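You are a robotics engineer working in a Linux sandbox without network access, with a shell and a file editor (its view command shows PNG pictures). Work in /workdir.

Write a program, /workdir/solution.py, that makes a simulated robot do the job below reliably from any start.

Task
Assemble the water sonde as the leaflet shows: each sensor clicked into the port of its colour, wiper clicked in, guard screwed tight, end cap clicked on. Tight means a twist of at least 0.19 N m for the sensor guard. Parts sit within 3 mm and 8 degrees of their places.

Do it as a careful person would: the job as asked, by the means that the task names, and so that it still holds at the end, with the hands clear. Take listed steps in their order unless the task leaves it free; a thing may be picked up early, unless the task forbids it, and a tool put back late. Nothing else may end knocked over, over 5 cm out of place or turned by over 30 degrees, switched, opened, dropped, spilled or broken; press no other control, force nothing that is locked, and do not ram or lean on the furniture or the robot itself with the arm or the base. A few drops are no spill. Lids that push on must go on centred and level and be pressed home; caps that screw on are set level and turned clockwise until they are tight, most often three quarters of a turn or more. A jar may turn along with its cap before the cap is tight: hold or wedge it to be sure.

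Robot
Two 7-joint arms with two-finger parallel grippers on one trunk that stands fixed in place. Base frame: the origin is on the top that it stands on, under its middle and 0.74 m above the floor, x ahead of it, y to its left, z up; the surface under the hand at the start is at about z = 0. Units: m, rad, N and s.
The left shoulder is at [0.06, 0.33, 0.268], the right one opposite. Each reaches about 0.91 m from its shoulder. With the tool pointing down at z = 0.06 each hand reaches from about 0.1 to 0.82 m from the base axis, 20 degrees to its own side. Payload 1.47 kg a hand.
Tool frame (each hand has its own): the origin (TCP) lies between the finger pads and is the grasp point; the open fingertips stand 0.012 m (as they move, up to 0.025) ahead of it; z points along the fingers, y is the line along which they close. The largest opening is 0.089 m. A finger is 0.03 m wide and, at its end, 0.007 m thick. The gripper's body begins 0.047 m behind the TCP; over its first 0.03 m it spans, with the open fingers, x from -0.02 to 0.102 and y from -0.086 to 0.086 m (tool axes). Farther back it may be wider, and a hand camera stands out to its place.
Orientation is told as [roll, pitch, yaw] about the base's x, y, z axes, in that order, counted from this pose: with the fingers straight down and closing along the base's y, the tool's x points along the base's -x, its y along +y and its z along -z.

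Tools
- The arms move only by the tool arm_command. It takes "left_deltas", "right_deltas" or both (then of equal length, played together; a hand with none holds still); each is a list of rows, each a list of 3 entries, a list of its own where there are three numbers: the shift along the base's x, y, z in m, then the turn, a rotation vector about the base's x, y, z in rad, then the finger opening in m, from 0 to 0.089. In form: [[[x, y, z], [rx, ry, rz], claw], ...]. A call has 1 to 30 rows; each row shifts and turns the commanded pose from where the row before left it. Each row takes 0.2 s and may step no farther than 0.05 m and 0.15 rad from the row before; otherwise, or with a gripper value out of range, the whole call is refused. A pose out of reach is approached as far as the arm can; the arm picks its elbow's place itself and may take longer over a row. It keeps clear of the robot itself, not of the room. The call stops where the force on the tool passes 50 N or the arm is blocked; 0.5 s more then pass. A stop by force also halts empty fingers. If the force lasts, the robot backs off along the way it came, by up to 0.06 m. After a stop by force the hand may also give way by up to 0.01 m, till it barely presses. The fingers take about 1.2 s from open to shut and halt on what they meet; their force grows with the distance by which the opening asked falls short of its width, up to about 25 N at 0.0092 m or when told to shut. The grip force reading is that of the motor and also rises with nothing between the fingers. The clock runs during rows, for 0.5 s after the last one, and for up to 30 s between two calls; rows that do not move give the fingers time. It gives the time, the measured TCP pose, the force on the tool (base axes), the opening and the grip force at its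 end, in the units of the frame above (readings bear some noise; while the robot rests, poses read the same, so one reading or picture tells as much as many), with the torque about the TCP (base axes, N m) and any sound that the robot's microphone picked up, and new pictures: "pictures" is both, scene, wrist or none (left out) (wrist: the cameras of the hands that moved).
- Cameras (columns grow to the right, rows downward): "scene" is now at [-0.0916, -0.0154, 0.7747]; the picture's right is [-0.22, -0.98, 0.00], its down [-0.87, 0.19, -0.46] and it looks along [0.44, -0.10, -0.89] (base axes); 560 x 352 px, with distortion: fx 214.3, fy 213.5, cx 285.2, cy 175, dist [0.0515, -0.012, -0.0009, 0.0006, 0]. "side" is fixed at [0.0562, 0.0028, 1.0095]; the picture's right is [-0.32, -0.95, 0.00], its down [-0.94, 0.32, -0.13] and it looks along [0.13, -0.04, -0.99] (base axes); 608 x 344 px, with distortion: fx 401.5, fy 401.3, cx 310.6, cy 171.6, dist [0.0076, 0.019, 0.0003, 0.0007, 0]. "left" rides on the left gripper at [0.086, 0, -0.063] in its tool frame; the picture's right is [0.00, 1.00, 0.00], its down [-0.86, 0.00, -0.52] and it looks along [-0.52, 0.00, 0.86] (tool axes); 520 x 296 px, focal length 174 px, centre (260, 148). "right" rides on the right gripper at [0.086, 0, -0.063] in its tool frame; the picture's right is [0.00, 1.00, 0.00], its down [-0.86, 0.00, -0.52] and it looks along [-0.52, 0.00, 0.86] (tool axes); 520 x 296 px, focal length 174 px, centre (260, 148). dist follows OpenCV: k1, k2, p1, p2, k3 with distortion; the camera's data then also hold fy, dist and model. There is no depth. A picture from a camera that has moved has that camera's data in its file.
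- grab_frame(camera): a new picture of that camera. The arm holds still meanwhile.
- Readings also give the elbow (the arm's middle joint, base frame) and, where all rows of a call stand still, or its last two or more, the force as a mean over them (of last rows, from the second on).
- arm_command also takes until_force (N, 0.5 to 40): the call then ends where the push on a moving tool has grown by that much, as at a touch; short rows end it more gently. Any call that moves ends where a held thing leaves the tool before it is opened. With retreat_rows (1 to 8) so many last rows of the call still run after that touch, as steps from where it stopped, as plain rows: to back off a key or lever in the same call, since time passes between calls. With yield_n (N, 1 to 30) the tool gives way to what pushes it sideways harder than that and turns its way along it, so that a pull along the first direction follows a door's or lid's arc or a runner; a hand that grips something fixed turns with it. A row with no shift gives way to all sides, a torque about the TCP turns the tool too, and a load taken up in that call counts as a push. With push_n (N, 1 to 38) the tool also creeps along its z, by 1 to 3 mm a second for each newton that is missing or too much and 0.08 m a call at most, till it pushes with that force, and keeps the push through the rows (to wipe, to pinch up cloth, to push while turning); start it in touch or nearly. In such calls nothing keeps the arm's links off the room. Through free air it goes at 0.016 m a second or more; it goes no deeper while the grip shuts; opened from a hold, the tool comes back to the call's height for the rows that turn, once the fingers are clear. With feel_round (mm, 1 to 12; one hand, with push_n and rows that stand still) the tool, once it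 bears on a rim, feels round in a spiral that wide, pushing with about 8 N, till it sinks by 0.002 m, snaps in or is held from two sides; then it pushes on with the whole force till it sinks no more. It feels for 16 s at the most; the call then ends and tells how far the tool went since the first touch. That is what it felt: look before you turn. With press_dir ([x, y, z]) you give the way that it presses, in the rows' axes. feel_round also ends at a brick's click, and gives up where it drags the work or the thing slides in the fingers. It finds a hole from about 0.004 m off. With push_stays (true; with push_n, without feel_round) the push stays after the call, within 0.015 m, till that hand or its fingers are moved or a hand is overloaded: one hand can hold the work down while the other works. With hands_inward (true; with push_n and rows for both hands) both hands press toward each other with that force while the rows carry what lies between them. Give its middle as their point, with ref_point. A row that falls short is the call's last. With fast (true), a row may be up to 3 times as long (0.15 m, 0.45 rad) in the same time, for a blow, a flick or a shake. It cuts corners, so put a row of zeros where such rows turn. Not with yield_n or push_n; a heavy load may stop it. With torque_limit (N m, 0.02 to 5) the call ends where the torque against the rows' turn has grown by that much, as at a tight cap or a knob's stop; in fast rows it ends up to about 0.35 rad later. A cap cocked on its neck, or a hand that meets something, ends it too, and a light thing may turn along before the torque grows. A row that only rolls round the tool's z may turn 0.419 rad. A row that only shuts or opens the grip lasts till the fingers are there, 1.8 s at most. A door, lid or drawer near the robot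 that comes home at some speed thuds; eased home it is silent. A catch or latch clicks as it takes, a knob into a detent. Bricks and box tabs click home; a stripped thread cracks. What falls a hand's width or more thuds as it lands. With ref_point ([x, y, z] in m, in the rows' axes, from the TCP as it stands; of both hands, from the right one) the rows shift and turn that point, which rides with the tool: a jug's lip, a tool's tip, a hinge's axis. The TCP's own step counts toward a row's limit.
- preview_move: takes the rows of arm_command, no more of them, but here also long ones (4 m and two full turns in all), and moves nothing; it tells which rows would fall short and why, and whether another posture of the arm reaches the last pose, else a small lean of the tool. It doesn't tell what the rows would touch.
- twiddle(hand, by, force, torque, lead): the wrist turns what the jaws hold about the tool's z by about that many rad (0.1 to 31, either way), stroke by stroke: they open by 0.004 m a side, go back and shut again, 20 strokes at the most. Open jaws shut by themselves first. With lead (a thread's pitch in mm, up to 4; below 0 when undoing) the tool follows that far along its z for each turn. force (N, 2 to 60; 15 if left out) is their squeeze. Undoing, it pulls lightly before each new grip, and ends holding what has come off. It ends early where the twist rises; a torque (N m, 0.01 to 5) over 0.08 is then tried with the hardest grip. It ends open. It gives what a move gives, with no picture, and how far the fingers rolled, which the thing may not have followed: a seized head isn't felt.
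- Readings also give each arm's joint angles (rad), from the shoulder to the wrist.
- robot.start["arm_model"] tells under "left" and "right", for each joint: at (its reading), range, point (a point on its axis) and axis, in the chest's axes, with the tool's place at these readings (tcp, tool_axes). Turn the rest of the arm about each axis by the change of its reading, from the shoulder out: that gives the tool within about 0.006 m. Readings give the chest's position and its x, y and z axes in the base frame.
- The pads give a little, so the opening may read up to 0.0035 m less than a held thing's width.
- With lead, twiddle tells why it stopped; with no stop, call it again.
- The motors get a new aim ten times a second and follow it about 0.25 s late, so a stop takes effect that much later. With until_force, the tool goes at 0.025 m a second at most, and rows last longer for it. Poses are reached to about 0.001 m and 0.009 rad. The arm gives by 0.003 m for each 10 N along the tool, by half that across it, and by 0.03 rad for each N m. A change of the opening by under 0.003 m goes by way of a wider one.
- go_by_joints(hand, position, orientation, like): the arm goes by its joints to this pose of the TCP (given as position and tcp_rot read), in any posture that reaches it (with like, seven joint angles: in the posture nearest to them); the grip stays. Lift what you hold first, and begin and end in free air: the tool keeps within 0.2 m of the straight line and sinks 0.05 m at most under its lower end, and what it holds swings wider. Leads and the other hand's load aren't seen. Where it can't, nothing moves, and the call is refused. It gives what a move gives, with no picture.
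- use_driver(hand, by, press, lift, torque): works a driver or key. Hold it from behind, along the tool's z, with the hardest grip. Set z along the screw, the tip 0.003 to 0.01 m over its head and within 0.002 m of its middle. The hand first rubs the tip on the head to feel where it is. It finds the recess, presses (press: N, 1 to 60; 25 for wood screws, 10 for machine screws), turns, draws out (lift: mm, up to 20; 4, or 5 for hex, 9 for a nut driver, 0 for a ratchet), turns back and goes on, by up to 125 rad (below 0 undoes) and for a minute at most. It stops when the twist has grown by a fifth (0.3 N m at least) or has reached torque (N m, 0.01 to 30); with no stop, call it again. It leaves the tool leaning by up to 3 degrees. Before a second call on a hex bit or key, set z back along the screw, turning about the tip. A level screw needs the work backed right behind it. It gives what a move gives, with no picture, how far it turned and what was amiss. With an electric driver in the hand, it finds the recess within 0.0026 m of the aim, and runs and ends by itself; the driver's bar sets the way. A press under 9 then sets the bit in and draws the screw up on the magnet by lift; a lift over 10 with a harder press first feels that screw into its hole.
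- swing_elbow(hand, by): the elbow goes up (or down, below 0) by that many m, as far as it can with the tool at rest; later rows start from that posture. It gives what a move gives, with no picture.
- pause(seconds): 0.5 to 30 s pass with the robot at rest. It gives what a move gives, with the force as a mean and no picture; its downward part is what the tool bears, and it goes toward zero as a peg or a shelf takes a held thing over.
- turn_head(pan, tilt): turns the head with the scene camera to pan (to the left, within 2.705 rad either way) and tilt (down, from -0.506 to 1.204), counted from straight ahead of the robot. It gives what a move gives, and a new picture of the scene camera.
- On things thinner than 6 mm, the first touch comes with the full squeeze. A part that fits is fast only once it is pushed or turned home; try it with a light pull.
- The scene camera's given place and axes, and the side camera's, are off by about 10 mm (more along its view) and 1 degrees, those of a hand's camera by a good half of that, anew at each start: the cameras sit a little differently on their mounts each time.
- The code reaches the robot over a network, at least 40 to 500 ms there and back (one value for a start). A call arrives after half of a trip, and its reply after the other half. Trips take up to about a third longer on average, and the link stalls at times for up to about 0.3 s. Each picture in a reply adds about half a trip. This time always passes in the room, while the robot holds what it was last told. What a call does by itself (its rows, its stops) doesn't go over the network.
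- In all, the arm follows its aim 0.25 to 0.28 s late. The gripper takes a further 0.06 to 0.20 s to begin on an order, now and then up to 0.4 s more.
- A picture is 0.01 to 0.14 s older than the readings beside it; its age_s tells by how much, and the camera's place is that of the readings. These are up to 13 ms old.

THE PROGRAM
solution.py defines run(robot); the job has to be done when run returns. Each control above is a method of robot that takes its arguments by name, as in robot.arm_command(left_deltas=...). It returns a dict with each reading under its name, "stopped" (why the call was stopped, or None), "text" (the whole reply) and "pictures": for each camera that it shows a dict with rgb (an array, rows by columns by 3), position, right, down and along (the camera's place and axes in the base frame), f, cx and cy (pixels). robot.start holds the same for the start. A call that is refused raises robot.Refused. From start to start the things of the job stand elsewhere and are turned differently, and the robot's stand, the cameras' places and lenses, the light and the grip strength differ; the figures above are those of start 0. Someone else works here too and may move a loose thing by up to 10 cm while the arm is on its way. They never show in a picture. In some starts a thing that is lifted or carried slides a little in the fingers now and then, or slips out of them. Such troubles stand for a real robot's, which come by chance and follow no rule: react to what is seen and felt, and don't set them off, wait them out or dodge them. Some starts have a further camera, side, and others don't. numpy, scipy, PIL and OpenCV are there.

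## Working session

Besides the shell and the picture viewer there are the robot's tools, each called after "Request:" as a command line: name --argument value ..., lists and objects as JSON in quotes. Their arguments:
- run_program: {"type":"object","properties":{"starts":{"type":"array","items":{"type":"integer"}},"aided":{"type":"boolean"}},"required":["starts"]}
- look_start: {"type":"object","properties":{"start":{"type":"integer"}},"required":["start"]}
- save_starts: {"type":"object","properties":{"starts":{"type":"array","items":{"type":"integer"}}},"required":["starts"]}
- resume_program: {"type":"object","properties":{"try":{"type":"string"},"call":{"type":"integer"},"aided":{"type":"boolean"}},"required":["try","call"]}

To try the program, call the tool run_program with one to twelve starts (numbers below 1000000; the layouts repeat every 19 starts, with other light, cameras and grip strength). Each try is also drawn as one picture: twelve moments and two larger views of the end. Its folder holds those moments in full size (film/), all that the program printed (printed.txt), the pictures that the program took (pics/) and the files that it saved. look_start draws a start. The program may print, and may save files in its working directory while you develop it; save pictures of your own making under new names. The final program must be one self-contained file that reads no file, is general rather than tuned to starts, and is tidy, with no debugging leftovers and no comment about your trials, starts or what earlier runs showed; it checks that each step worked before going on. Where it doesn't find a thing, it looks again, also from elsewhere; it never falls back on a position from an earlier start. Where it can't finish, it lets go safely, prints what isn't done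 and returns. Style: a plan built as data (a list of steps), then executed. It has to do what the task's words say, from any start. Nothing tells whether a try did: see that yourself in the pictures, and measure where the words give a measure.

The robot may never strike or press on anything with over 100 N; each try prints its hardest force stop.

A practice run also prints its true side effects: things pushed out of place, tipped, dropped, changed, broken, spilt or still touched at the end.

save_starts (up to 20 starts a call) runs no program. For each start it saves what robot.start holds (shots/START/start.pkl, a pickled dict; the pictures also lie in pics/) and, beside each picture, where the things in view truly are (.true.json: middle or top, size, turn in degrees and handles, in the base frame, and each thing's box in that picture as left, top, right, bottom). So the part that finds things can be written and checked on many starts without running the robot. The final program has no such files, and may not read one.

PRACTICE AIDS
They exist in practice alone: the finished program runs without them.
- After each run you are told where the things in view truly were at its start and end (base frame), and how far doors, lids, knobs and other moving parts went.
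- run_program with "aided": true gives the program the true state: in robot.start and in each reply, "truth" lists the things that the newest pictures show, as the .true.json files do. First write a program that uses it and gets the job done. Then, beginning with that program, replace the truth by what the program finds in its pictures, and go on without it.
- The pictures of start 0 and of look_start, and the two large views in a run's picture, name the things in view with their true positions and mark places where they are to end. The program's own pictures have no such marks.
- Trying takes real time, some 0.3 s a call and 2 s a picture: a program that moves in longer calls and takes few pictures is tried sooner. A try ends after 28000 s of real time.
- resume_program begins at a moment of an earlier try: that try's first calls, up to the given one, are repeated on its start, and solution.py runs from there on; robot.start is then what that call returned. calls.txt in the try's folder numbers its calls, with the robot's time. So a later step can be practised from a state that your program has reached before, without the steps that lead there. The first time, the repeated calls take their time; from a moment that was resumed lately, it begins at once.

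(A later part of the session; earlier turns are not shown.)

```bash
cd /workdir && ls && ls src dev runs | head -150 && wc -l src/*.py
```

```text
__pycache__
dev
pics
runs
shots
solution.py
src
src_old
src_run017
src_run023
src_run027
start0
view
dev:
base.py
build.sh
collect.py
ev.py
exp1.py
exp2.py
exp3.py
exp4.py
exp5.py
exp6.py
good_run017.py
good_run023.py
good_run027.py
hook.py
load.py
mkresume.py
mont.py
ms.py
pv.py
rect.py
resume_gen.py
sub.py
t1.py
t10.py
t11.py
t12.py
t13.py
t14.py
t15.py
t16.py
t17.py
t18.py
t19.py
t2.py
t20.py
t21.py
t22.py
t23.py
t24.py
t25.py
t26.py
t27.py
t3.py
t4.py
t5.py
t6.py
t7.py
t8.py
t9.py
v1.py
v2.py

runs:
002_start5
004_start7
005_start5
006_start5
007_start5
008_start1
008_start13
008_start15
008_start16
008_start17
008_start18
008_start2
008_start6
009_start3
010_start0
010_start10
010_start11
010_start26
010_start33
010_start4
010_start8
010_start9
011_start4
011_start8
012_start5
012_start9
013_start5
013_start9
014_start0
014_start1
014_start10
014_start12
014_start14
014_start3
014_start4
014_start6
014_start7
014_start8
015_start2
015_start3
015_start4
016_start11
016_start13
016_start15
016_start5
016_start7
016_start9
017_start200
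017_start201
017_start202
017_start203
017_start204
017_start205
017_start206
017_start207
018_start304
018_start305
018_start306
018_start307
018_start308
018_start309
018_start310
018_start311
018_start312
018_start313
018_start322
018_start326
019_start307
019_start308
019_start312
019_start314
020_start11
020_start13
020_start15
020_start5
020_start7
020_start9
021_start5
022_start5
023_start399
023_start400
023_start401
023_start402
023_start403
023_start405
023_start407
023_start408
023_start409
023_start410
023_start413
023_start417
024_start114016
024_start133017
024_start152003
024_start171010
024_start190004
  177 src/a_geometry.py
  249 src/b_parts.py
  351 src/c_vision.py
  219 src/d_hand.py
  268 src/e_bench.py
  501 src/f_job.py
 1765 total
```

```bash
cd /workdir && cat src/a_geometry.py src/b_parts.py
```

```text
"""Assembles the water sonde: four sensors, the wiper, the guard and the end cap.

Every part is found with the hand cameras, which are first calibrated on the coloured
ports of the sonde body.  Lengths are in metres, angles in radians, forces in newtons.
"""
import contextlib
import functools
import itertools
import math
from collections.abc import Callable
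from dataclasses import dataclass, replace

import cv2
import numpy as np
from scipy import ndimage
from scipy.optimize import least_squares
from scipy.spatial import KDTree
from scipy.spatial.transform import Rotation

# ---------------------------------------------------------------------------- geometry

X, Y, Z = np.eye(3)
ZERO = np.zeros(3)
FINGERS_DOWN = np.diag([-1.0, 1.0, -1.0])
norm = np.linalg.norm


def unit(v):
    return v / np.maximum(norm(v, axis=-1, keepdims=True), 1e-12)


def turn(rotvec):
    return cv2.Rodrigues(np.asarray(rotvec, float))[0]


def rotvec_of(matrix):
    return Rotation.from_matrix(matrix).as_rotvec()


def angle_between(a, b):
    return math.atan2(norm(np.cross(a, b)), np.dot(a, b))


def swing(a, b):
    """The shortest rotation that takes direction a to direction b."""
    normal = np.cross(a, b)
    if norm(normal) < 1e-9:
        normal = np.cross(a, X if abs(a[0]) < 0.9 else Y)
    return turn(unit(normal) * angle_between(a, b))


def wrapped(angle):
    return (angle + math.pi) % (2 * math.pi) - math.pi


def heading(angles):
    """Level unit vectors at these angles."""
    return np.stack([np.cos(angles), np.sin(angles), np.zeros_like(angles)], -1)


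def round_the_clock(count):
    return np.arange(count) * 2 * math.pi / count


class Pose:
    """A rigid frame with origin p whose axes are the columns of R."""

    def __init__(self, p=ZERO, R=np.eye(3)):
        self.p, self.R = np.array(p, float), np.array(R, float)

    def __matmul__(self, other):
        return Pose(self.p + self.R @ other.p, self.R @ other.R)

    @property
    def axis(self):
        return self.R[:, 2]

    def inverse(self):
        return Pose(-self.R.T @ self.p, self.R.T)

    def to_world(self, points):
        return np.asarray(points) @ self.R.T + self.p

    def to_local(self, points):
        return (np.asarray(points) - self.p) @ self.R

    def shifted(self, shift):
        return Pose(self.p + shift, self.R)

    def turned(self, rotvec, centre):
        R = turn(rotvec)
        return Pose(centre + R @ (self.p - centre), R @ self.R)

    def backed(self, distance):
        """Drawn back along its own z axis."""
        return self.shifted(-distance * self.axis)

    def spun(self, angle):
        """Turned about its own z axis."""
        return Pose(self.p, self.R @ turn(angle * Z))

    def toward(self, other, share):
        return Pose(self.p + share * (other.p - self.p),
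                    turn(share * rotvec_of(other.R @ self.R.T)) @ self.R)

    def gap(self, other):
        """Distance and angle to another pose."""
        return norm(other.p - self.p), norm(rotvec_of(other.R @ self.R.T))


def slide(a, b):
    """One length for how far a small thing has moved and turned between two poses."""
    distance, angle = a.gap(b)
    return max(distance, 0.03 * angle)


def air_between(these, those):
    """The least distance between two bodies, each a list of pairs of ball centres and a radius."""
    return min(KDTree(centres).query(others)[0].min() - radius - other_radius
               for centres, radius in these for others, other_radius in those)


def pointing_down(yaw, lean=0.0, roll=0.0):
    """Tool axes for downward fingers, leant about the closing line and rolled across it."""
    return turn(yaw * Z) @ FINGERS_DOWN @ turn(lean * Y) @ turn(roll * X)


class Chain:
    """Kinematics of one arm."""

    MARGINS = np.array([0.3, 0.08, 0.0, 0.05, 0.3, 0.08, 0.7])
    FREE = [0, 1, 3, 4, 5, 6]

    def __init__(self, start, side):
        model = start["arm_model"][side]
        chest = Pose(start["chest position"], np.array(start["chest axes"]).T)
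        self.at = np.array(model["at"])
        self.low, self.high = np.array(model["range"]).T
        self.points = chest.to_world(model["point"])
        self.axes = unit(np.array(model["axis"]) @ chest.R.T)
        self.tool = chest @ Pose(model["tcp"], np.array(model["tool_axes"]).T)
        self.shoulder = self.points[0]

    def forward(self, joints):
        """The tool's pose, and a point and the axis of each joint."""
        frame, points, axes = Pose(), [], []
        for point, axis, change in zip(self.points, self.axes, joints - self.at):
            points.append(frame.to_world(point))
            axes.append(frame.R @ axis)
            frame = frame.turned(axes[-1] * change, points[-1])
        return frame @ self.tool, np.array(points), np.array(axes)

    def links(self, joints):
        """Points along the arm, from the elbow to the back of the gripper."""
        tool, points, _ = self.forward(joints)
        corners = [points[3], points[5], points[6], tool.to_world(-0.15 * Z)]
        return np.vstack([np.linspace(a, b, 7) for a, b in itertools.pairwise(corners)])

    def solve(self, pose):
        """Joint angles for this tool pose with the elbow up, or None if out of easy reach."""
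        reach = pose.p - 0.25 * pose.axis - self.shoulder
        bearing = math.atan2(reach[1], reach[0])
        joints = np.array([bearing * self.axes[0, 2], -0.3, 0.0, 2.3, 0.0, 1.1, 0.0])
        first, _, axes = self.forward(joints)
        twist = rotvec_of(swing(pose.axis, first.axis) @ pose.R @ first.R.T)
        joints[6] = twist @ axes[6]
        for _ in range(40):
            tool, points, axes = self.forward(joints)
            error = np.r_[pose.p - tool.p, 0.3 * rotvec_of(pose.R @ tool.R.T)]
            if norm(error) < 2e-4:
                joints[6] = wrapped(joints[6])
                inside = (joints > self.low + self.MARGINS) & (joints < self.high - self.MARGINS)
                return joints if inside.all() else None
            slopes = np.hstack([np.cross(axes, tool.p - points), 0.3 * axes])[self.FREE]
            step = np.linalg.solve(slopes @ slopes.T + 1e-5 * np.eye(6), slopes @ error)
            joints[self.FREE] += step * min(1.0, 0.35 / abs(step).max())
        return None


# ---------------------------------------------------------------------------- the kit

HUES = {"red": 0, "copper": 21, "yellow": 50, "green": 138, "blue": 226}  # degrees
SENSOR_LENGTHS = {"green": 0.067, "red": 0.073, "yellow": 0.079, "blue": 0.085}
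BOARD_HEIGHT = 0.010
FACE_HEIGHT = 0.108  # of the face that holds the ports
PORT_CIRCLE = 0.0165
PORT_RING = (0.0049, 0.0078)
STUB = 0.011  # so deep a sensor or the wiper sits in its port or in the rack
GUARD_DEPTH = 0.012  # so far under the face the guard's foot is when it is screwed home
THREAD_PITCH = 0.002
THREAD_TURNS = 2
GUARD_LENGTH = 0.118
CAP_PLUG = 0.006


@dataclass(frozen=True)
class Drum:
    """A cylinder between two heights on the z axis."""

    low: float
    high: float
    radius: float
    colour: str = "any"


BODY = [Drum(-0.098, -0.082, 0.070), Drum(-0.082, -0.060, 0.036), Drum(-0.060, 0.0, 0.0295)]
RACK = [Drum(-0.005, STUB - 0.002, 0.019)]  # its stretch round one hole


@dataclass
class Solid:
    """Drums on a common axis, at some pose."""

    pose: Pose
    drums: list

    def sizes(self):
        return np.array([(d.low, d.high, d.radius) for d in self.drums]).T[:, :, None]

    def distance(self, points):
        """How far outside the solid each point lies."""
        local = self.pose.to_local(points)
        low, high, radius = self.sizes()
        beside = norm(local[..., :2], axis=-1) - radius
        beyond = np.maximum(low - local[..., 2], local[..., 2] - high)
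        outside = np.hypot(np.maximum(beside, 0), np.maximum(beyond, 0))
        return (outside + np.minimum(np.maximum(beside, beyond), 0)).min(0)

    def clearance(self, points):
        """The least distance from the solid of points that rise straight up from where they are."""
        low, high, _ = self.sizes()
        flat = self.pose.axis * (X + Y)
        abreast = np.clip((points - self.pose.p) @ flat / max(flat @ flat, 1e-9), low, high)
        rise = np.maximum(self.pose.p[2] + abreast * self.pose.axis[2] - points[:, 2], 0)
        return self.distance(points + rise[..., None] * Z).min()

    def rims(self):
        """Points round both ends of every drum."""
        spokes = heading(round_the_clock(16))
        return self.pose.to_world(np.vstack(
            [spokes * d.radius + height * Z for d in self.drums for height in (d.low, d.high)]))

    def first_hit(self, eye, points):
        """For rays from the eye through the points: the first drum met (or -1) and its distance."""
        rays, eye = unit(points - eye) @ self.pose.R + 1e-12, self.pose.to_local(eye)
        low, high, radius = self.sizes()
        a, b = (rays[:, :2] ** 2).sum(1), rays[:, :2] @ eye[:2]
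        square = b * b - a * (eye[:2] @ eye[:2] - radius ** 2)
        root = np.sqrt(np.maximum(square, 0))
        ends = (low - eye[2]) / rays[:, 2], (high - eye[2]) / rays[:, 2]
        enter = np.maximum((-b - root) / a, np.minimum(*ends))
        leave = np.minimum((-b + root) / a, np.maximum(*ends))
        depth = np.where((square > 0) & (0 < enter) & (enter < leave), enter, np.inf)
        return np.where(np.isfinite(depth.min(0)), depth.argmin(0), -1), depth.min(0)

    def outline(self, eye):
        """The colour borders that the eye sees: points, outward normals and the colour inside."""
        local_eye = self.pose.to_local(eye)
        bearing, distance = math.atan2(local_eye[1], local_eye[0]), norm(local_eye[:2])
        points, tangents, owners = [], [], []
        for index, drum in enumerate(self.drums):
            spokes = heading(round_the_clock(max(16, round(drum.radius * 2000))))
            curves = [(spokes * drum.radius + height * Z, np.cross(Z, spokes))
                      for height in (drum.low, drum.high)]
            if distance > 1.1 * drum.radius:
                line = np.arange(drum.low + 0.002, drum.high - 0.001, 0.0025)[:, None] * Z
                flanks = heading(bearing + np.array([-1, 1]) * math.acos(drum.radius / distance))
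                curves += [(line + flank * drum.radius, 0 * line + Z) for flank in flanks]
            for curve, tangent in curves:
                points.append(curve)
                tangents.append(tangent)
                owners += [index] * len(curve)
        points = self.pose.to_world(np.vstack(points))
        normals = unit(np.cross(points - eye, np.vstack(tangents) @ self.pose.R.T))
        behind, ahead = (self.first_hit(eye, points + step * normals)[0] for step in (-1e-4, 1e-4))
        reverse = behind != owners
        normals[reverse] *= -1
        inside, outside = np.where(reverse, ahead, behind), np.where(reverse, behind, ahead)
        colours = np.array([d.colour for d in self.drums] + ["none"])
        inner, outer = colours[inside], colours[outside]
        distinct = (outer == "none") | ((inner != "black") & (outer != "bars") & (inner != outer))
        keep = (inside == owners) & (inner != "any") & (inner != "bars") & distinct
        return points[keep], normals[keep], inner[keep]


@dataclass(eq=False)
class Part:
    """A loose part.  Its frame has the origin at the foot and z toward the top."""

    name: str
    colour: str
    drums: list
    width: float  # where it is gripped
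    bite: float  # how far down from the top the fingertips reach
    gap: float  # air wanted between the part and each open finger
    push: float  # force with which it is put in its place
    plunge: float  # how deep it goes into its place
    waists: tuple = ()  # heights at which it may be gripped when it lies, the best first
    trifles: tuple = (0.003, 0.0, 0.0)  # for each try, the slide in the fingers that is ignored
    clicks: bool = True
    arm: Solid = None  # a piece that stands out along the part's x
    pose: Pose = None  # where it was last seen
    seat: Pose = None  # where it is to be put
    holder: Pose = None  # where it stood in the rack
    seated: bool = False

    @property
    def length(self):
        return self.drums[-1].high

    @property
    def radius(self):
        return max(d.radius for d in self.drums)

    @property
    def plumb(self):
        """The tilt that is too slight to be told from standing upright."""
        return 0.003 / self.length

    @property
    def stands(self):
        return self.pose.axis[2] > 0.7

    @property
    def skew(self):
        """How far it is turned from its seat, about the vertical."""
        return rotvec_of(self.pose.R @ self.seat.R.T)[2]

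    @property
    def wide(self):
        """The opening with which the fingers come down round it."""
        return self.width + 2 * self.gap

    @property
    def loose(self):
        """The opening with which they leave it."""
        return self.width + self.gap

    @property
    def painted(self):
        """The drums that make up its bulk and show its colour."""
        return [d for d in self.drums
                if d.colour in (self.colour, "bars") and d.radius > self.radius / 2]

    def middle(self, pose):
        return pose.to_world(self.length / 2 * Z)

    def top(self, pose):
        return pose.to_world(self.length * Z)

    def bottom(self, pose):
        """The height of its lowest point."""
        return min(solid.rims()[:, 2].min() for solid in self.solids(pose))

    def solids(self, pose):
        trunk = [Solid(pose, self.drums)]
        return trunk + [Solid(pose @ self.arm.pose, self.arm.drums)] if self.arm else trunk


def make_parts():
    """The loose parts by name."""
    stub = Drum(0.0, STUB, 0.0035)
    parts = [Part(f"{colour} sensor", colour,
                  [stub, Drum(STUB, 0.020, 0.0066), Drum(0.020, top - 0.0055, 0.0066, colour),
                   Drum(top - 0.0055, top - 0.0007, 0.0066, "black"),
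                   Drum(top - 0.0002, top, 0.0035, "pale")],
                  width=0.014, bite=0.015, gap=0.008, push=10, plunge=STUB,
                  waists=(top - 0.044, 0.012, top - 0.025, top - 0.005))
             for colour, top in SENSOR_LENGTHS.items()]
    parts += [
        Part("wiper", "black",
             [stub, Drum(STUB, 0.089, 0.0055, "black"), Drum(0.089, 0.105, 0.007, "black")],
             width=0.015, bite=0.015, gap=0.008, push=10, plunge=STUB, waists=(0.058, 0.04, 0.07),
             arm=Solid(Pose(0.095 * Z, swing(Z, X)), [Drum(0.005, 0.0212, 0.0033, "black")])),
        Part("guard", "copper",
             [Drum(0.0, 0.0275, 0.0293, "copper"), Drum(0.0275, 0.0875, 0.028, "bars"),
              Drum(0.0875, GUARD_LENGTH, 0.0294, "copper")],
             width=0.059, bite=0.033, gap=0.013, push=6, plunge=GUARD_DEPTH,
             waists=(0.057,), trifles=(0.002, 0.0, 0.0), clicks=False),
        Part("end cap", "black",
             [Drum(0.0, 0.007, 0.024, "black"), Drum(0.007, 0.0105, 0.0295, "black"),
              Drum(0.0105, 0.028, 0.0102, "black")],
             width=0.022, bite=0.0135, gap=0.010, push=22, plunge=CAP_PLUG, trifles=(0.006,))]
    return {part.name: part for part in parts}


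# ---------------------------------------------------------------------------- the gripper

WIDE_OPEN = 0.089
LENS = np.array([0.086, 0.0, -0.063])  # the hand camera's place in the tool frame


def fingertip(opening):
    """How far the fingertips stand ahead of the TCP; they swing on links as they open."""
    return math.sqrt(0.055 ** 2 - (opening / 2 - 0.009) ** 2) - 0.030


def gripper_boxes(opening):
    """Boxes that hold the fingers, the housing and the camera, as ranges along the tool's axes."""
    tip, pad = fingertip(opening), opening / 2
    finger = [(0.015, 0.0075, tip - 0.012, tip), (0.016, 0.012, tip - 0.036, tip - 0.012),
              (0.016, 0.024, tip - 0.048, tip - 0.036), (0.019, 0.042, -0.077, tip - 0.048)]
    boxes = [((-half, half), (side * pad, side * (pad + thickness)), (back, front))
             for half, thickness, back, front in finger for side in (-1, 1)]
    return boxes + [((-0.02, 0.031), (-0.03, 0.03), (-0.077, -0.047)),
                    ((0.06, 0.104), (-0.047, 0.047), (-0.077, -0.047)),
                    ((-0.04, 0.104), (-0.06, 0.06), (-0.16, -0.077))]


@functools.cache
def gripper_points(opening):
    """Points all over the gripper's surface, in the tool frame."""
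    points = []
    for box in gripper_boxes(opening):
        step = 0.004 if box[2][1] > -0.005 else 0.007 if box[2][1] > -0.04 else 0.013
        counts = [math.ceil(abs(b - a) / step) + 1 for a, b in box]
        grid = np.stack(np.meshgrid(*(np.linspace(a, b, n) for (a, b), n in zip(box, counts)),
                                    indexing="ij"), -1)
        surface = np.ones(counts, bool)
        surface[1:-1, 1:-1, 1:-1] = False
        points.append(grid[surface])
    return np.vstack(points)


def gripper_sweep(*openings):
    return np.vstack([gripper_points(opening) for opening in openings])
```

```bash
cd /workdir && cat src/c_vision.py src/d_hand.py
```

```text
# ---------------------------------------------------------------------------- seeing

class Picture:
    """A hand camera's picture.  Its pose follows that hand's calibration."""

    def __init__(self, data, hand, grippers):
        axes = np.column_stack([data["right"], data["down"], data["along"]])
        self.stated = Pose(data["position"], turn(rotvec_of(axes)))
        self.hand = hand
        self.grippers = grippers  # pose and opening of each
        self.focus = data["f"]
        self.centre = np.array([data["cx"], data["cy"]]) - 0.5
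        rgb = data["rgb"].astype(np.float32) + 6
        self.rgb = rgb / np.median((rgb / rgb.mean(2, keepdims=True))[::4, ::4], (0, 1))
        red, green, blue = cv2.split(self.rgb)
        self.tint = red - (green + blue) / 2 + 0.866j * (green - blue)
        self.brightness = (self.rgb.max(2) + self.rgb.mean(2)) / 2
        self.maps = {}

    @property
    def pose(self):
        return self.stated.shifted(self.hand.bias) @ self.hand.camera_error

    def project(self, points):
        local = self.pose.to_local(points)
        return self.centre + self.focus * local[..., :2] / np.maximum(local[..., 2:], 1e-3)

    def open_view(self):
        """1 for the pixels that no gripper hides, else 0."""
        mask = np.pad(np.ones_like(self.brightness[3:-3, 3:-3]), 3)
        for tool, opening in self.grippers:
            for box in gripper_boxes(opening):
                corners = tool.to_world(list(itertools.product(*box)))
                if self.pose.to_local(corners)[:, 2].min() > 0.01:
                    hull = cv2.convexHull(self.project(corners).round().astype(np.int32))
                    cv2.fillConvexPoly(mask, hull, 0)
        return cv2.erode(mask, np.ones((5, 5)))

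    def strength(self, colour):
        """An image that rises in step with the amount of this colour."""
        if colour not in self.maps:
            if colour in HUES:
                amount = (self.tint * np.exp(-1j * math.radians(HUES[colour]))).real
            else:
                amount = self.brightness if colour == "pale" else -self.brightness - abs(self.tint)
            self.maps[colour] = amount.astype(np.float32)
        return self.maps[colour]

    def evidence(self, colour):
        """How much each pixel looks like this colour, whatever the light."""
        if colour == "black":
            return np.log(-400 / cv2.GaussianBlur(self.strength(colour), (0, 0), 0.8))
        tint = self.tint * np.exp(-1j * math.radians(HUES[colour])) / (self.rgb.max(2) + 12)
        stray = np.maximum(abs(tint.imag) - 0.03, 0)
        return np.clip((tint.real - 3.5 * stray) / 0.4, 0, 1).astype(np.float32)


def sample(image, pixels):
    """The image's values at these pixels, and 0 outside it."""
    pixels = np.clip(pixels, -9, 9999).astype(np.float32)
    values = cv2.remap(image, pixels[..., 0], pixels[..., 1], cv2.INTER_LINEAR)
    return values.reshape(pixels.shape[:-1] + image.shape[2:])


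def level_grid(centre, reach, step):
    """Points on the level plane through the centre, up to reach from it along x and y."""
    xs, ys = (np.arange(-round(r / step), round(r / step) + 1) * step
              for r in np.broadcast_to(reach, 2))
    return centre + xs[:, None, None] * X + ys[None, :, None] * Y


def band(inner, outer, reach, step):
    """A ring-shaped mask on a level grid."""
    radius = norm(level_grid(ZERO, reach, step), axis=-1)
    return np.clip(np.minimum(radius - inner, outer - radius) / step + 0.5, 0, 1)


def contrast_map(image, inside, around):
    """At each place, the image's mean under one mask less its mean under the other."""
    return cv2.filter2D(image, -1, inside / inside.sum() - around / around.sum())


def peak(values):
    return np.unravel_index(values.argmax(), values.shape)


def see_ports(picture, near, reach):
    """Where the four coloured rings appear on the level plane through near, or None."""
    def ring_map(colour, grid, step):
        ring = band(*PORT_RING, 0.011, step)
        top_view = sample(picture.evidence(colour), picture.project(grid))
        return contrast_map(top_view, ring, band(-1, 0.0105, 0.011, step) - ring)

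    coarse = level_grid(near, reach, 0.001)
    maps = {colour: ring_map(colour, coarse, 0.001) for colour in SENSOR_LENGTHS}
    circle = np.uint8(band(PORT_CIRCLE - 0.002, PORT_CIRCLE + 0.002, 0.02, 0.001) > 0.5)
    weakest = ndimage.gaussian_filter(np.min([cv2.dilate(m, circle) for m in maps.values()], 0), 1)
    if weakest.max() < 0.04:
        return None
    on_circle = abs(norm(coarse - coarse[peak(weakest)], axis=-1) - PORT_CIRCLE) < 0.005
    rings = []
    for colour, response in maps.items():
        fine = level_grid(coarse[peak(response * on_circle)], 0.0125, 0.0001)
        rings.append(fine[peak(ring_map(colour, fine, 0.0001))])
    return np.array(rings)


def calibrate(hand, sightings):
    """Sets the hand's camera error from pairs of a picture and the rings seen in it.

    Returns the places of the ports and the typical miss in pixels.
    """
    seen = [(picture, picture.project(rings)) for picture, rings in sightings]

    def ports(values):
        return np.column_stack([values[6:14].reshape(4, 2), np.full(4, values[14])])

    def misses(values):
        hand.camera_error = Pose(values[:3], turn(values[3:6]))
        return np.concatenate([(p.project(ports(values)) - pixels).ravel() for p, pixels in seen])

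    def weighed(values):
        return np.r_[misses(values) / 0.3, values[:3] / 0.01, values[3:6] / 0.02]

    guess = np.median([rings for _, rings in sightings], 0)
    best = least_squares(weighed, np.r_[np.zeros(6), guess[:, :2].ravel(), guess[0, 2]],
                         loss="soft_l1", x_scale=0.001).x
    return ports(best), np.percentile(abs(misses(best)), 75)


@dataclass
class Edges:
    """Points of a part's outline in one picture, and the borders found near them."""

    picture: Picture
    points: np.ndarray
    across: np.ndarray  # unit normals in the picture
    offsets: np.ndarray  # pixels along these to the border
    weights: np.ndarray  # how clear the border is, from 0 to 1


def find_edges(picture, solid, screens, reach):
    """Looks for the solid's outline within reach of where it should be; screens may hide it."""
    eye = picture.pose.p
    points, normals, colours = solid.outline(eye)
    if not len(points):
        return None
    distances = norm(points - eye, axis=1)
    seen = sample(picture.open_view, picture.project(points)) > 0.5
    for screen in screens:
        seen &= screen.first_hit(eye, points)[1] > distances - 0.001
    if not seen.any():
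        return None
    points, normals, colours = points[seen], normals[seen], colours[seen]
    pixels = picture.project(points)
    across = unit(picture.project(points + 1e-4 * normals) - pixels)

    reach = max(2.0, reach * picture.focus / distances.mean())
    step = reach / 24
    half = max(3, round(0.75 / step))
    steps = np.arange(-24 - half, 25 + half) * step
    lines = pixels[:, None] + steps[:, None] * across[:, None]

    def fall(image, lines):
        profile = sample(image, lines)
        return profile[:, :-2 * half] - profile[:, 2 * half:]

    slope = norm(fall(picture.rgb, lines), axis=2) / math.sqrt(3)
    for colour in set(colours):
        rows = colours == colour
        slope[rows] *= np.maximum(fall(picture.strength(colour), lines[rows]), 0)
    slope = ndimage.gaussian_filter1d(np.sqrt(slope), half / 2, axis=1)
    slope *= slope >= ndimage.maximum_filter1d(slope, 5, axis=1)
    slope *= sample(picture.open_view, lines[:, half:-half]) > 0.5
    slope[:, [0, -1]] = 0
    steps = steps[half:-half]
    best = (slope * np.exp(-(steps / reach) ** 2)).argmax(1)
    contrast = slope[np.arange(len(best)), best]
    return Edges(picture, points, across, steps[best], np.clip((contrast - 2) / 8, 0, 1))


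def part_edges(part, pose, pictures, screens, reach):
    """The part's edges in all the pictures, or none if too little of it is in view."""
    solids = part.solids(pose)
    found = [find_edges(picture, solid, screens + [s for s in solids if s is not solid], reach)
             for picture in pictures for solid in solids]
    found = [edges for edges in found if edges]
    return found if sum(len(edges.points) for edges in found) >= 20 else []


def support(part, pose, pictures, screens):
    """The share of the part's outline at this pose that the pictures bear out."""
    found = part_edges(part, pose, pictures, screens, 0)
    return np.concatenate([e.weights * np.exp(-e.offsets ** 2) for e in found] or [[0]]).mean()


def fit(part, pose, pictures, screens, slides=np.eye(3), turns=np.eye(3), leeway=0.01):
    """Moves the part, along and about the given axes, till its outline matches the pictures.

    Returns the pose and its support.
    """
    lever = 0.04
    total = np.zeros(len(slides) + len(turns))
    widest = min(leeway * 1.5, 0.004 + 0.35 * part.radius)
    for reach in widest * np.array([1, 0.7, 0.5, 0.3, 0.15, 0, 0]):
        found = part_edges(part, pose, pictures, screens, reach)
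        if not found:
            return pose, 0.0
        centre, slopes, scales = part.middle(pose), [], []
        for e in found:
            motions = [*slides, *(np.cross(axis, e.points - centre) / lever for axis in turns)]
            flows = [e.picture.project(e.points + 1e-4 * m) - e.picture.project(e.points)
                     for m in motions]
            slopes.append((np.array(flows) * e.across).sum(2).T / 1e-4)
            scales.append(reach * e.picture.focus / norm(e.points - e.picture.pose.p, axis=1))
        slopes, scales = np.vstack(slopes), np.maximum(np.concatenate(scales), 2.0)
        misses = offsets = np.concatenate([e.offsets for e in found])
        weights = np.concatenate([e.weights for e in found])
        for strictness in (1, 2, 4, 4):
            weighed = slopes.T * weights / (1 + (misses * strictness / scales) ** 2) ** 2
            move = np.linalg.solve(weighed @ slopes + np.eye(len(total)) / leeway ** 2,
                                   weighed @ offsets - total / leeway ** 2)
            misses = offsets - slopes @ move
        total += move
        pose = pose.turned(move[len(slides):] @ turns / lever, centre)
        pose = pose.shifted(move[:len(slides)] @ slides)
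    return pose, np.mean(weights * np.exp(-misses ** 2))


def resting_poses(part):
    """The ways in which the part may stand or lie, with its middle over the origin."""
    yield Pose(BOARD_HEIGHT * Z)
    if part.length > 2 * part.radius:
        middle = (BOARD_HEIGHT / 2 + part.radius) * Z
        for axis in heading(round_the_clock(36)[:18]):
            yield Pose(middle, swing(Z, axis)).backed(part.length / 2)


def likely_poses(part, pictures, near, reach, count, possible):
    """Rough, possible poses at which the pictures show the part's colour in about its shape."""
    step = 0.002
    grid = level_grid(near * (X + Y), reach, step)
    evidence = [p.evidence(part.colour) * p.open_view for p in pictures]
    too_broad = np.ones((round((2.4 * part.radius + 0.012) / step),) * 2)

    def vote(image, pixels):
        return np.tanh(2 * cv2.morphologyEx(sample(image, pixels), cv2.MORPH_TOPHAT, too_broad))

    @functools.cache
    def top_view(height):
        pixels = [p.project(grid + height * Z) for p in pictures]
        votes = sum(map(vote, evidence, pixels))
        return votes / (0.3 + sum(sample(p.open_view, at) for p, at in zip(pictures, pixels)))

    standing, lying = [], []
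    patch = level_grid(ZERO, part.length / 2 + part.radius + 0.01, step)
    for pose in resting_poses(part):
        along = np.linspace(part.painted[0].low, part.painted[-1].high, 7)[1::2, None] * Z
        maps = []
        for height in set(pose.to_world(along)[:, 2].round(3)):
            outside = Solid(pose, part.painted).distance(patch.reshape(-1, 3) + height * Z)
            outside = outside.reshape(patch.shape[:2])
            maps.append(contrast_map(top_view(height), outside < 0, abs(outside - 0.008) < 0.005))
        score = np.mean(maps, 0)
        tops = (score >= ndimage.maximum_filter(score, 15)) & (score > 0.1)
        (standing if pose.axis[2] > 0.5 else lying).extend(
            (value, pose.shifted(place)) for value, place in zip(score[tops], grid[tops]))
    for poses in (standing, lying):
        kept = []
        for _, pose in sorted(poses, key=lambda entry: -entry[0]):
            if len(kept) == count:
                break
            middle = part.middle(pose)
            if all(norm(middle - other) > 0.02 for other in kept) and possible(part, pose):
                kept.append(middle)
                yield pose


def topness(part, pose, pictures):
    """How much the end of a sensor or the guard that this pose calls its top looks like it.

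    A sensor has a black cap there, and the guard a knurl.
    """
    marks = []
    for picture in pictures:
        eye = pose.to_local(picture.pose.p)
        spokes = heading(math.atan2(eye[1], eye[0]) + np.linspace(-0.8, 0.8, 120))
        knurled = part.colour == "copper"
        depths = np.linspace(0.008, 0.022, 15) if knurled else np.linspace(0.002, 0.005, 4)
        pixels = picture.project(
            pose.to_world(spokes * part.radius + (part.length - depths)[:, None, None] * Z))
        shade = np.log(sample(picture.brightness, pixels) + 1).mean(0)
        ripple = ndimage.gaussian_filter1d(shade, 1.5) - ndimage.gaussian_filter1d(shade, 4)
        hidden = sample(picture.open_view, pixels).min() < 0.5
        marks.append(np.nan if hidden else np.log(np.median(abs(ripple)) + 0.002) if knurled
                     else -shade.mean())
    return np.array(marks)


def match(part, rough, pictures, screens):
    """Fits the part from a rough pose that may be the wrong way round; returns pose and support."""
    def upended(pose):
        return pose @ Pose((part.painted[0].low + part.painted[-1].high) * Z, turn(math.pi * X))

    bare = replace(part, arm=None)
    centred = fit(bare, rough, pictures, screens, slides=np.array([X, Y]), turns=Z[None])[0]
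    pose, share = max((fit(bare, start, pictures, screens) for start in (rough, centred)),
                      key=lambda found: found[1])
    lies = abs(pose.axis[2]) < 0.7
    if part.arm:
        starts = [pose.spun(angle) for angle in round_the_clock(60)]
        if lies:
            level = pose.spun(math.atan2(-pose.R[2, 0], pose.R[2, 1]))
            starts = [end.spun(angle).shifted(shift * pose.axis) for end in (level, upended(level))
                      for angle in round_the_clock(2) for shift in np.linspace(-0.02, 0.02, 21)]
        head = replace(part, drums=part.drums[-1:])
        best = max(starts, key=lambda start: support(head, start, pictures, screens))
        pose, share = fit(part, best, pictures, screens, leeway=0.002)
        return pose, (share + support(head, pose, pictures, screens)) / 2 if lies else share
    if lies and part.colour in HUES:
        if np.nansum(topness(part, upended(pose), pictures) - topness(part, pose, pictures)) > 0:
            return fit(part, upended(pose), pictures, screens)
    return pose, share


def settled(part, pose, pictures, screens):
    """The fitted pose, made exactly upright or level if it is so as far as can be told."""
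    for axis, turns in ((Z, Z[None]), (unit(pose.axis * (X + Y)), np.array([Z, pose.axis]))):
        if angle_between(pose.axis, axis) < part.plumb:
            pose = pose.turned(rotvec_of(swing(pose.axis, axis)), part.middle(pose))
            return fit(part, pose, pictures, screens, turns=turns, leeway=0.002)[0]
    return pose


def pose_in_fingers(part, pose, tool, pictures, screens):
    """The pose to which a held part has slid, if the pictures clearly favour it over this one."""
    def merit(found):
        return found[1] - 4 * slide(pose, found[0])

    pads = tool.to_world((fingertip(part.width) - part.bite / 2) * Z)
    closing_line = tool.R[:, 1]
    downhill = closing_line[2] * closing_line - Z
    starts = [pose.turned(tilt * closing_line, pads).shifted(drop * downhill)
              for tilt in np.linspace(-1.2, 1.2, 25) for drop in (0.0, 0.007)]
    slid, share = max((fit(part, start, pictures, screens, tool.R.T[::2], tool.R.T[1:2], 0.005)
                       for start in starts), key=merit)
    unmoved = fit(part, pose, pictures, screens, leeway=0.0003)[1]
    return slid if share > max(0.45, unmoved + 0.12) else pose


# ---------------------------------------------------------------------------- moving

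CREEP = 0.002  # per row; the arm is at its most exact in such short steps
RUN_IN = 0.022  # the last stretch of a way down, which is crept
OVERRUN = 0.013  # by so much a place may be higher or deeper than expected
TOUCH = 4.0
LIGHT_PULL = 10.0
LINK_RADIUS = 0.055
ELBOW_ROOM = 0.15
PEDESTAL = [Drum(-0.268, 0.052, 0.066)]  # of an arm, counted from its shoulder
TRUNK = Solid(Pose(), [Drum(0.0, 0.16, 0.105), Drum(0.16, 0.85, 0.08)])


class Hitch(Exception):
    """A step did not go as meant; it may be tried again."""


class OutOfReach(Hitch):
    """An arm could not take the pose that it was asked for."""


class Hand:
    """One arm with its gripper and camera."""

    def __init__(self, robot, side):
        self.robot, self.side = robot, side
        self.chain = Chain(robot.start, side)
        self.reply = robot.start
        self.bias = ZERO  # added to its readings, so that both hands agree on places
        self.camera_error = Pose()
        self.aim = self.pose  # the commanded pose, from which rows are counted
        self.claw = WIDE_OPEN
        self.load = None  # the part in its fingers
        self.hold = None  # that part's pose in the tool frame
        self.clicked = False  # whether a click was heard since it took that part
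        self.missed = []  # poses that it set out for in vain
        self.outward = Y * np.sign(self.chain.shoulder[1])
        self.home = Pose(0.36 * X + 0.45 * self.outward + 0.30 * Z, pointing_down(math.pi))

    def send(self, control, **arguments):
        self.reply = control(**arguments)
        self.clicked |= any(word in str(self.reply.get("heard")) for word in ("snap", "click"))

    def send_rows(self, rows, **options):
        self.send(self.robot.arm_command, **{f"{self.side}_deltas": list(rows)}, **options)

    def reading(self, name):
        return np.array(self.reply[f"{self.side}_{name}"])

    @property
    def pose(self):
        axes = Rotation.from_euler("xyz", self.reading("tcp_rot")).as_matrix() @ FINGERS_DOWN
        return Pose(self.reading("position") + self.bias, axes)

    @property
    def load_pose(self):
        return self.pose @ self.hold

    def grips(self, part):
        return 0.6 * part.width < self.reading("opening") < part.width + 0.004

    @property
    def empty(self):
        """Whether the fingers have shut on nothing."""
        return self.reading("opening") < 0.003

    def underside(self, pose):
        """Height of the lowest point of the gripper and its load at this pose."""
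        lowest = pose.to_world(gripper_points(self.claw))[:, 2].min()
        return min(lowest, self.load.bottom(pose @ self.hold)) if self.load else lowest

    def balls(self, pose, opening, joints=None):
        """The gripper and the forearm, each as centres and a radius; None if out of reach."""
        if joints is None and (joints := self.chain.solve(pose)) is None:
            return None
        gripper, links = pose.to_world(gripper_points(opening)), self.chain.links(joints)
        return [(gripper, 0.0), (links, LINK_RADIUS)]

    def keeps_off(self, others, air, poses, opening):
        """Whether it reaches all these poses, and with so much air to the other arm's balls."""
        return all(mine and air_between(mine, others) > air
                   for mine in (self.balls(pose, opening) for pose in poses))

    def shuns(self, pose):
        """Whether it has twice failed to get to this pose, or to one over or under it."""
        return sum(norm((pose.p - missed.p)[:2]) < 0.01 and pose.gap(missed)[1] < 0.15
                   for missed in self.missed) > 1

    def facing(self, place):
        """The yaw at which the wrist is untwisted over this place."""
        back = self.chain.shoulder - place
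        return math.atan2(back[1], back[0])

    def rows(self, poses, stride):
        """Rows that lead from the commanded pose through these poses, each with its end pose."""
        rows, last = [], self.aim
        for pose in poses:
            distance, angle = last.gap(pose)
            count = max(1, math.ceil(distance / stride - 0.01), math.ceil(angle / 0.14))
            shift, spin = (pose.p - last.p) / count, rotvec_of(pose.R @ last.R.T) / count
            rows += [([shift.tolist(), spin.tolist(), self.claw], last.toward(pose, k / count))
                     for k in range(1, count + 1)]
            last = pose
        return rows

    def play(self, poses, stride=0.04, **options):
        """Moves through the poses.  Returns whether a touch or a torque ended the move early."""
        rows = self.rows(poses + poses[-1:], stride)
        for first in range(0, len(rows), 30):
            deltas, ends = zip(*rows[first:first + 30])
            self.send_rows(deltas, **options)
            stop = self.reply["stopped"] or ""
            short = any("out of reach" in key for key in self.reply)
            if "row's line" in stop:
                line = [a.toward(b, share) for a, b in zip((self.aim, *ends), ends)
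                        for share in np.linspace(0, 1, 60)]
                self.aim = line[norm([pose.p for pose in line] - self.pose.p, axis=1).argmin()]
            else:
                self.aim = self.pose if stop or short or "push_n" in options else ends[-1]
            if self.load and ("left the tool" in stop or self.empty):
                raise Hitch(f"the {self.load.name} slipped out of the fingers")
            if short or (stop and "asked" not in stop):
                self.missed.append(poses[-1])
                kind = Hitch if stop else OutOfReach
                raise kind(f"the {self.side} hand fell short: {stop or 'out of reach'}")
            if stop:
                return True
        return False

    def mind_elbow(self):
        """Raises the elbow if it has sunk toward the trunk."""
        if TRUNK.distance(self.reading("elbow")[None])[0] < ELBOW_ROOM:
            with contextlib.suppress(self.robot.Refused):
                self.send(self.robot.swing_elbow, hand=self.side, by=0.1)

    def set_claw(self, opening):
        self.claw = opening
        self.play([self.aim])

    def lower_to(self, pose):
        """Comes down gently on a pose; returns whether it got there without touching anything.

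        On the way, the readings correct what is known of the commanded pose.
        """
        for height, stride, trust in ((RUN_IN, 0.005, 0), (0.010, CREEP, 1), (0.006, CREEP, 1 / 2),
                                      (0.003, CREEP, 1 / 3), (0.0, CREEP, 0)):
            if self.play([pose.shifted(height * Z)], stride, until_force=TOUCH):
                return False
            self.aim = self.aim.shifted(trust * (self.pose.p - self.aim.p))
        return True

    def press_into(self, goal, plunge, push):
        """Lowers the load into a place of this depth; returns whether it came to bear there."""
        tool, brink = self.lined_up(goal), plunge + 0.003
        stage = self.aim.p[2] - tool.p[2] - RUN_IN
        if stage < brink + RUN_IN or self.lower_to(tool.shifted(stage * Z)):
            self.lower_to(tool.shifted(brink * Z))
        height = self.aim.p[2] - tool.p[2]
        return height < brink + OVERRUN and self.press_down(push, height)

    def press_down(self, push, depth=0.0):
        """Goes down slowly by this depth and a bit more; returns whether the push was reached."""
        return self.play([self.aim.shifted(-(depth + OVERRUN) * Z)], CREEP / 2, until_force=push)

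    def feel_round(self, push):
        """Spirals with the load pressed on a rim, till it sinks in."""
        self.send_rows([[[0, 0, 0], [0, 0, 0], self.claw]] * 3,
                       push_n=push, feel_round=4, press_dir=[0, 0, -1])
        self.aim = self.pose

    def lift_off(self):
        """Lifts the load a little; returns whether it came free under a light pull."""
        return not self.play([self.aim.shifted(0.016 * Z)], 2 * CREEP, until_force=LIGHT_PULL)

    def grasp(self, part, pose):
        """Shuts the fingers on the part at this pose; they bring it midway between them."""
        hold = self.pose.inverse() @ pose
        self.set_claw(0.0)
        if not self.grips(part):
            self.set_claw(part.wide)
            raise Hitch(f"the fingers did not get hold of the {part.name}")
        pinch = hold.to_world((part.length - part.bite / 2) * Z)
        square = swing(hold.axis, unit(hold.axis * (X + Z)))
        self.load, self.hold = part, hold.turned(rotvec_of(square), pinch).shifted(-pinch * Y)
        self.clicked = False

    def lined_up(self, goal):
        """The tool pose nearest to the present one that has the load at the goal."""
        now = self.aim @ self.hold
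        if not (self.load.arm and goal is self.load.seat):
            goal = Pose(goal.p, swing(now.axis, goal.axis) @ now.R)
        return goal @ self.hold.inverse()

    def withdraw(self, part, height):
        """Lets go of the part and lifts the fingers off it."""
        self.set_claw(part.loose)
        rise = max(part.bite + 0.012, height - self.underside(self.aim))
        self.play([self.aim.shifted(rise * Z)], 2 * CREEP)
        self.claw = WIDE_OPEN

    def twist(self):
        """The torque on the tool about the vertical, as the median of several readings."""
        torques = []
        for _ in range(5):
            self.send(self.robot.pause, seconds=0.5)
            torques.append(self.reading("moment")[2])
        return np.median(torques)

    def add_bias(self, shift):
        self.bias, self.aim = self.bias + shift, self.aim.shifted(shift)

    def go_by_joints(self, pose):
        """Goes to a pose in free air and there takes the posture with the elbow up."""
        self.send(self.robot.go_by_joints, hand=self.side, position=(pose.p - self.bias).tolist(),
                  orientation=Rotation.from_matrix(pose.R @ FINGERS_DOWN).as_euler("xyz").tolist(),
                  like=self.chain.solve(pose).tolist())
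        self.aim = self.pose if self.reply["stopped"] else pose
```

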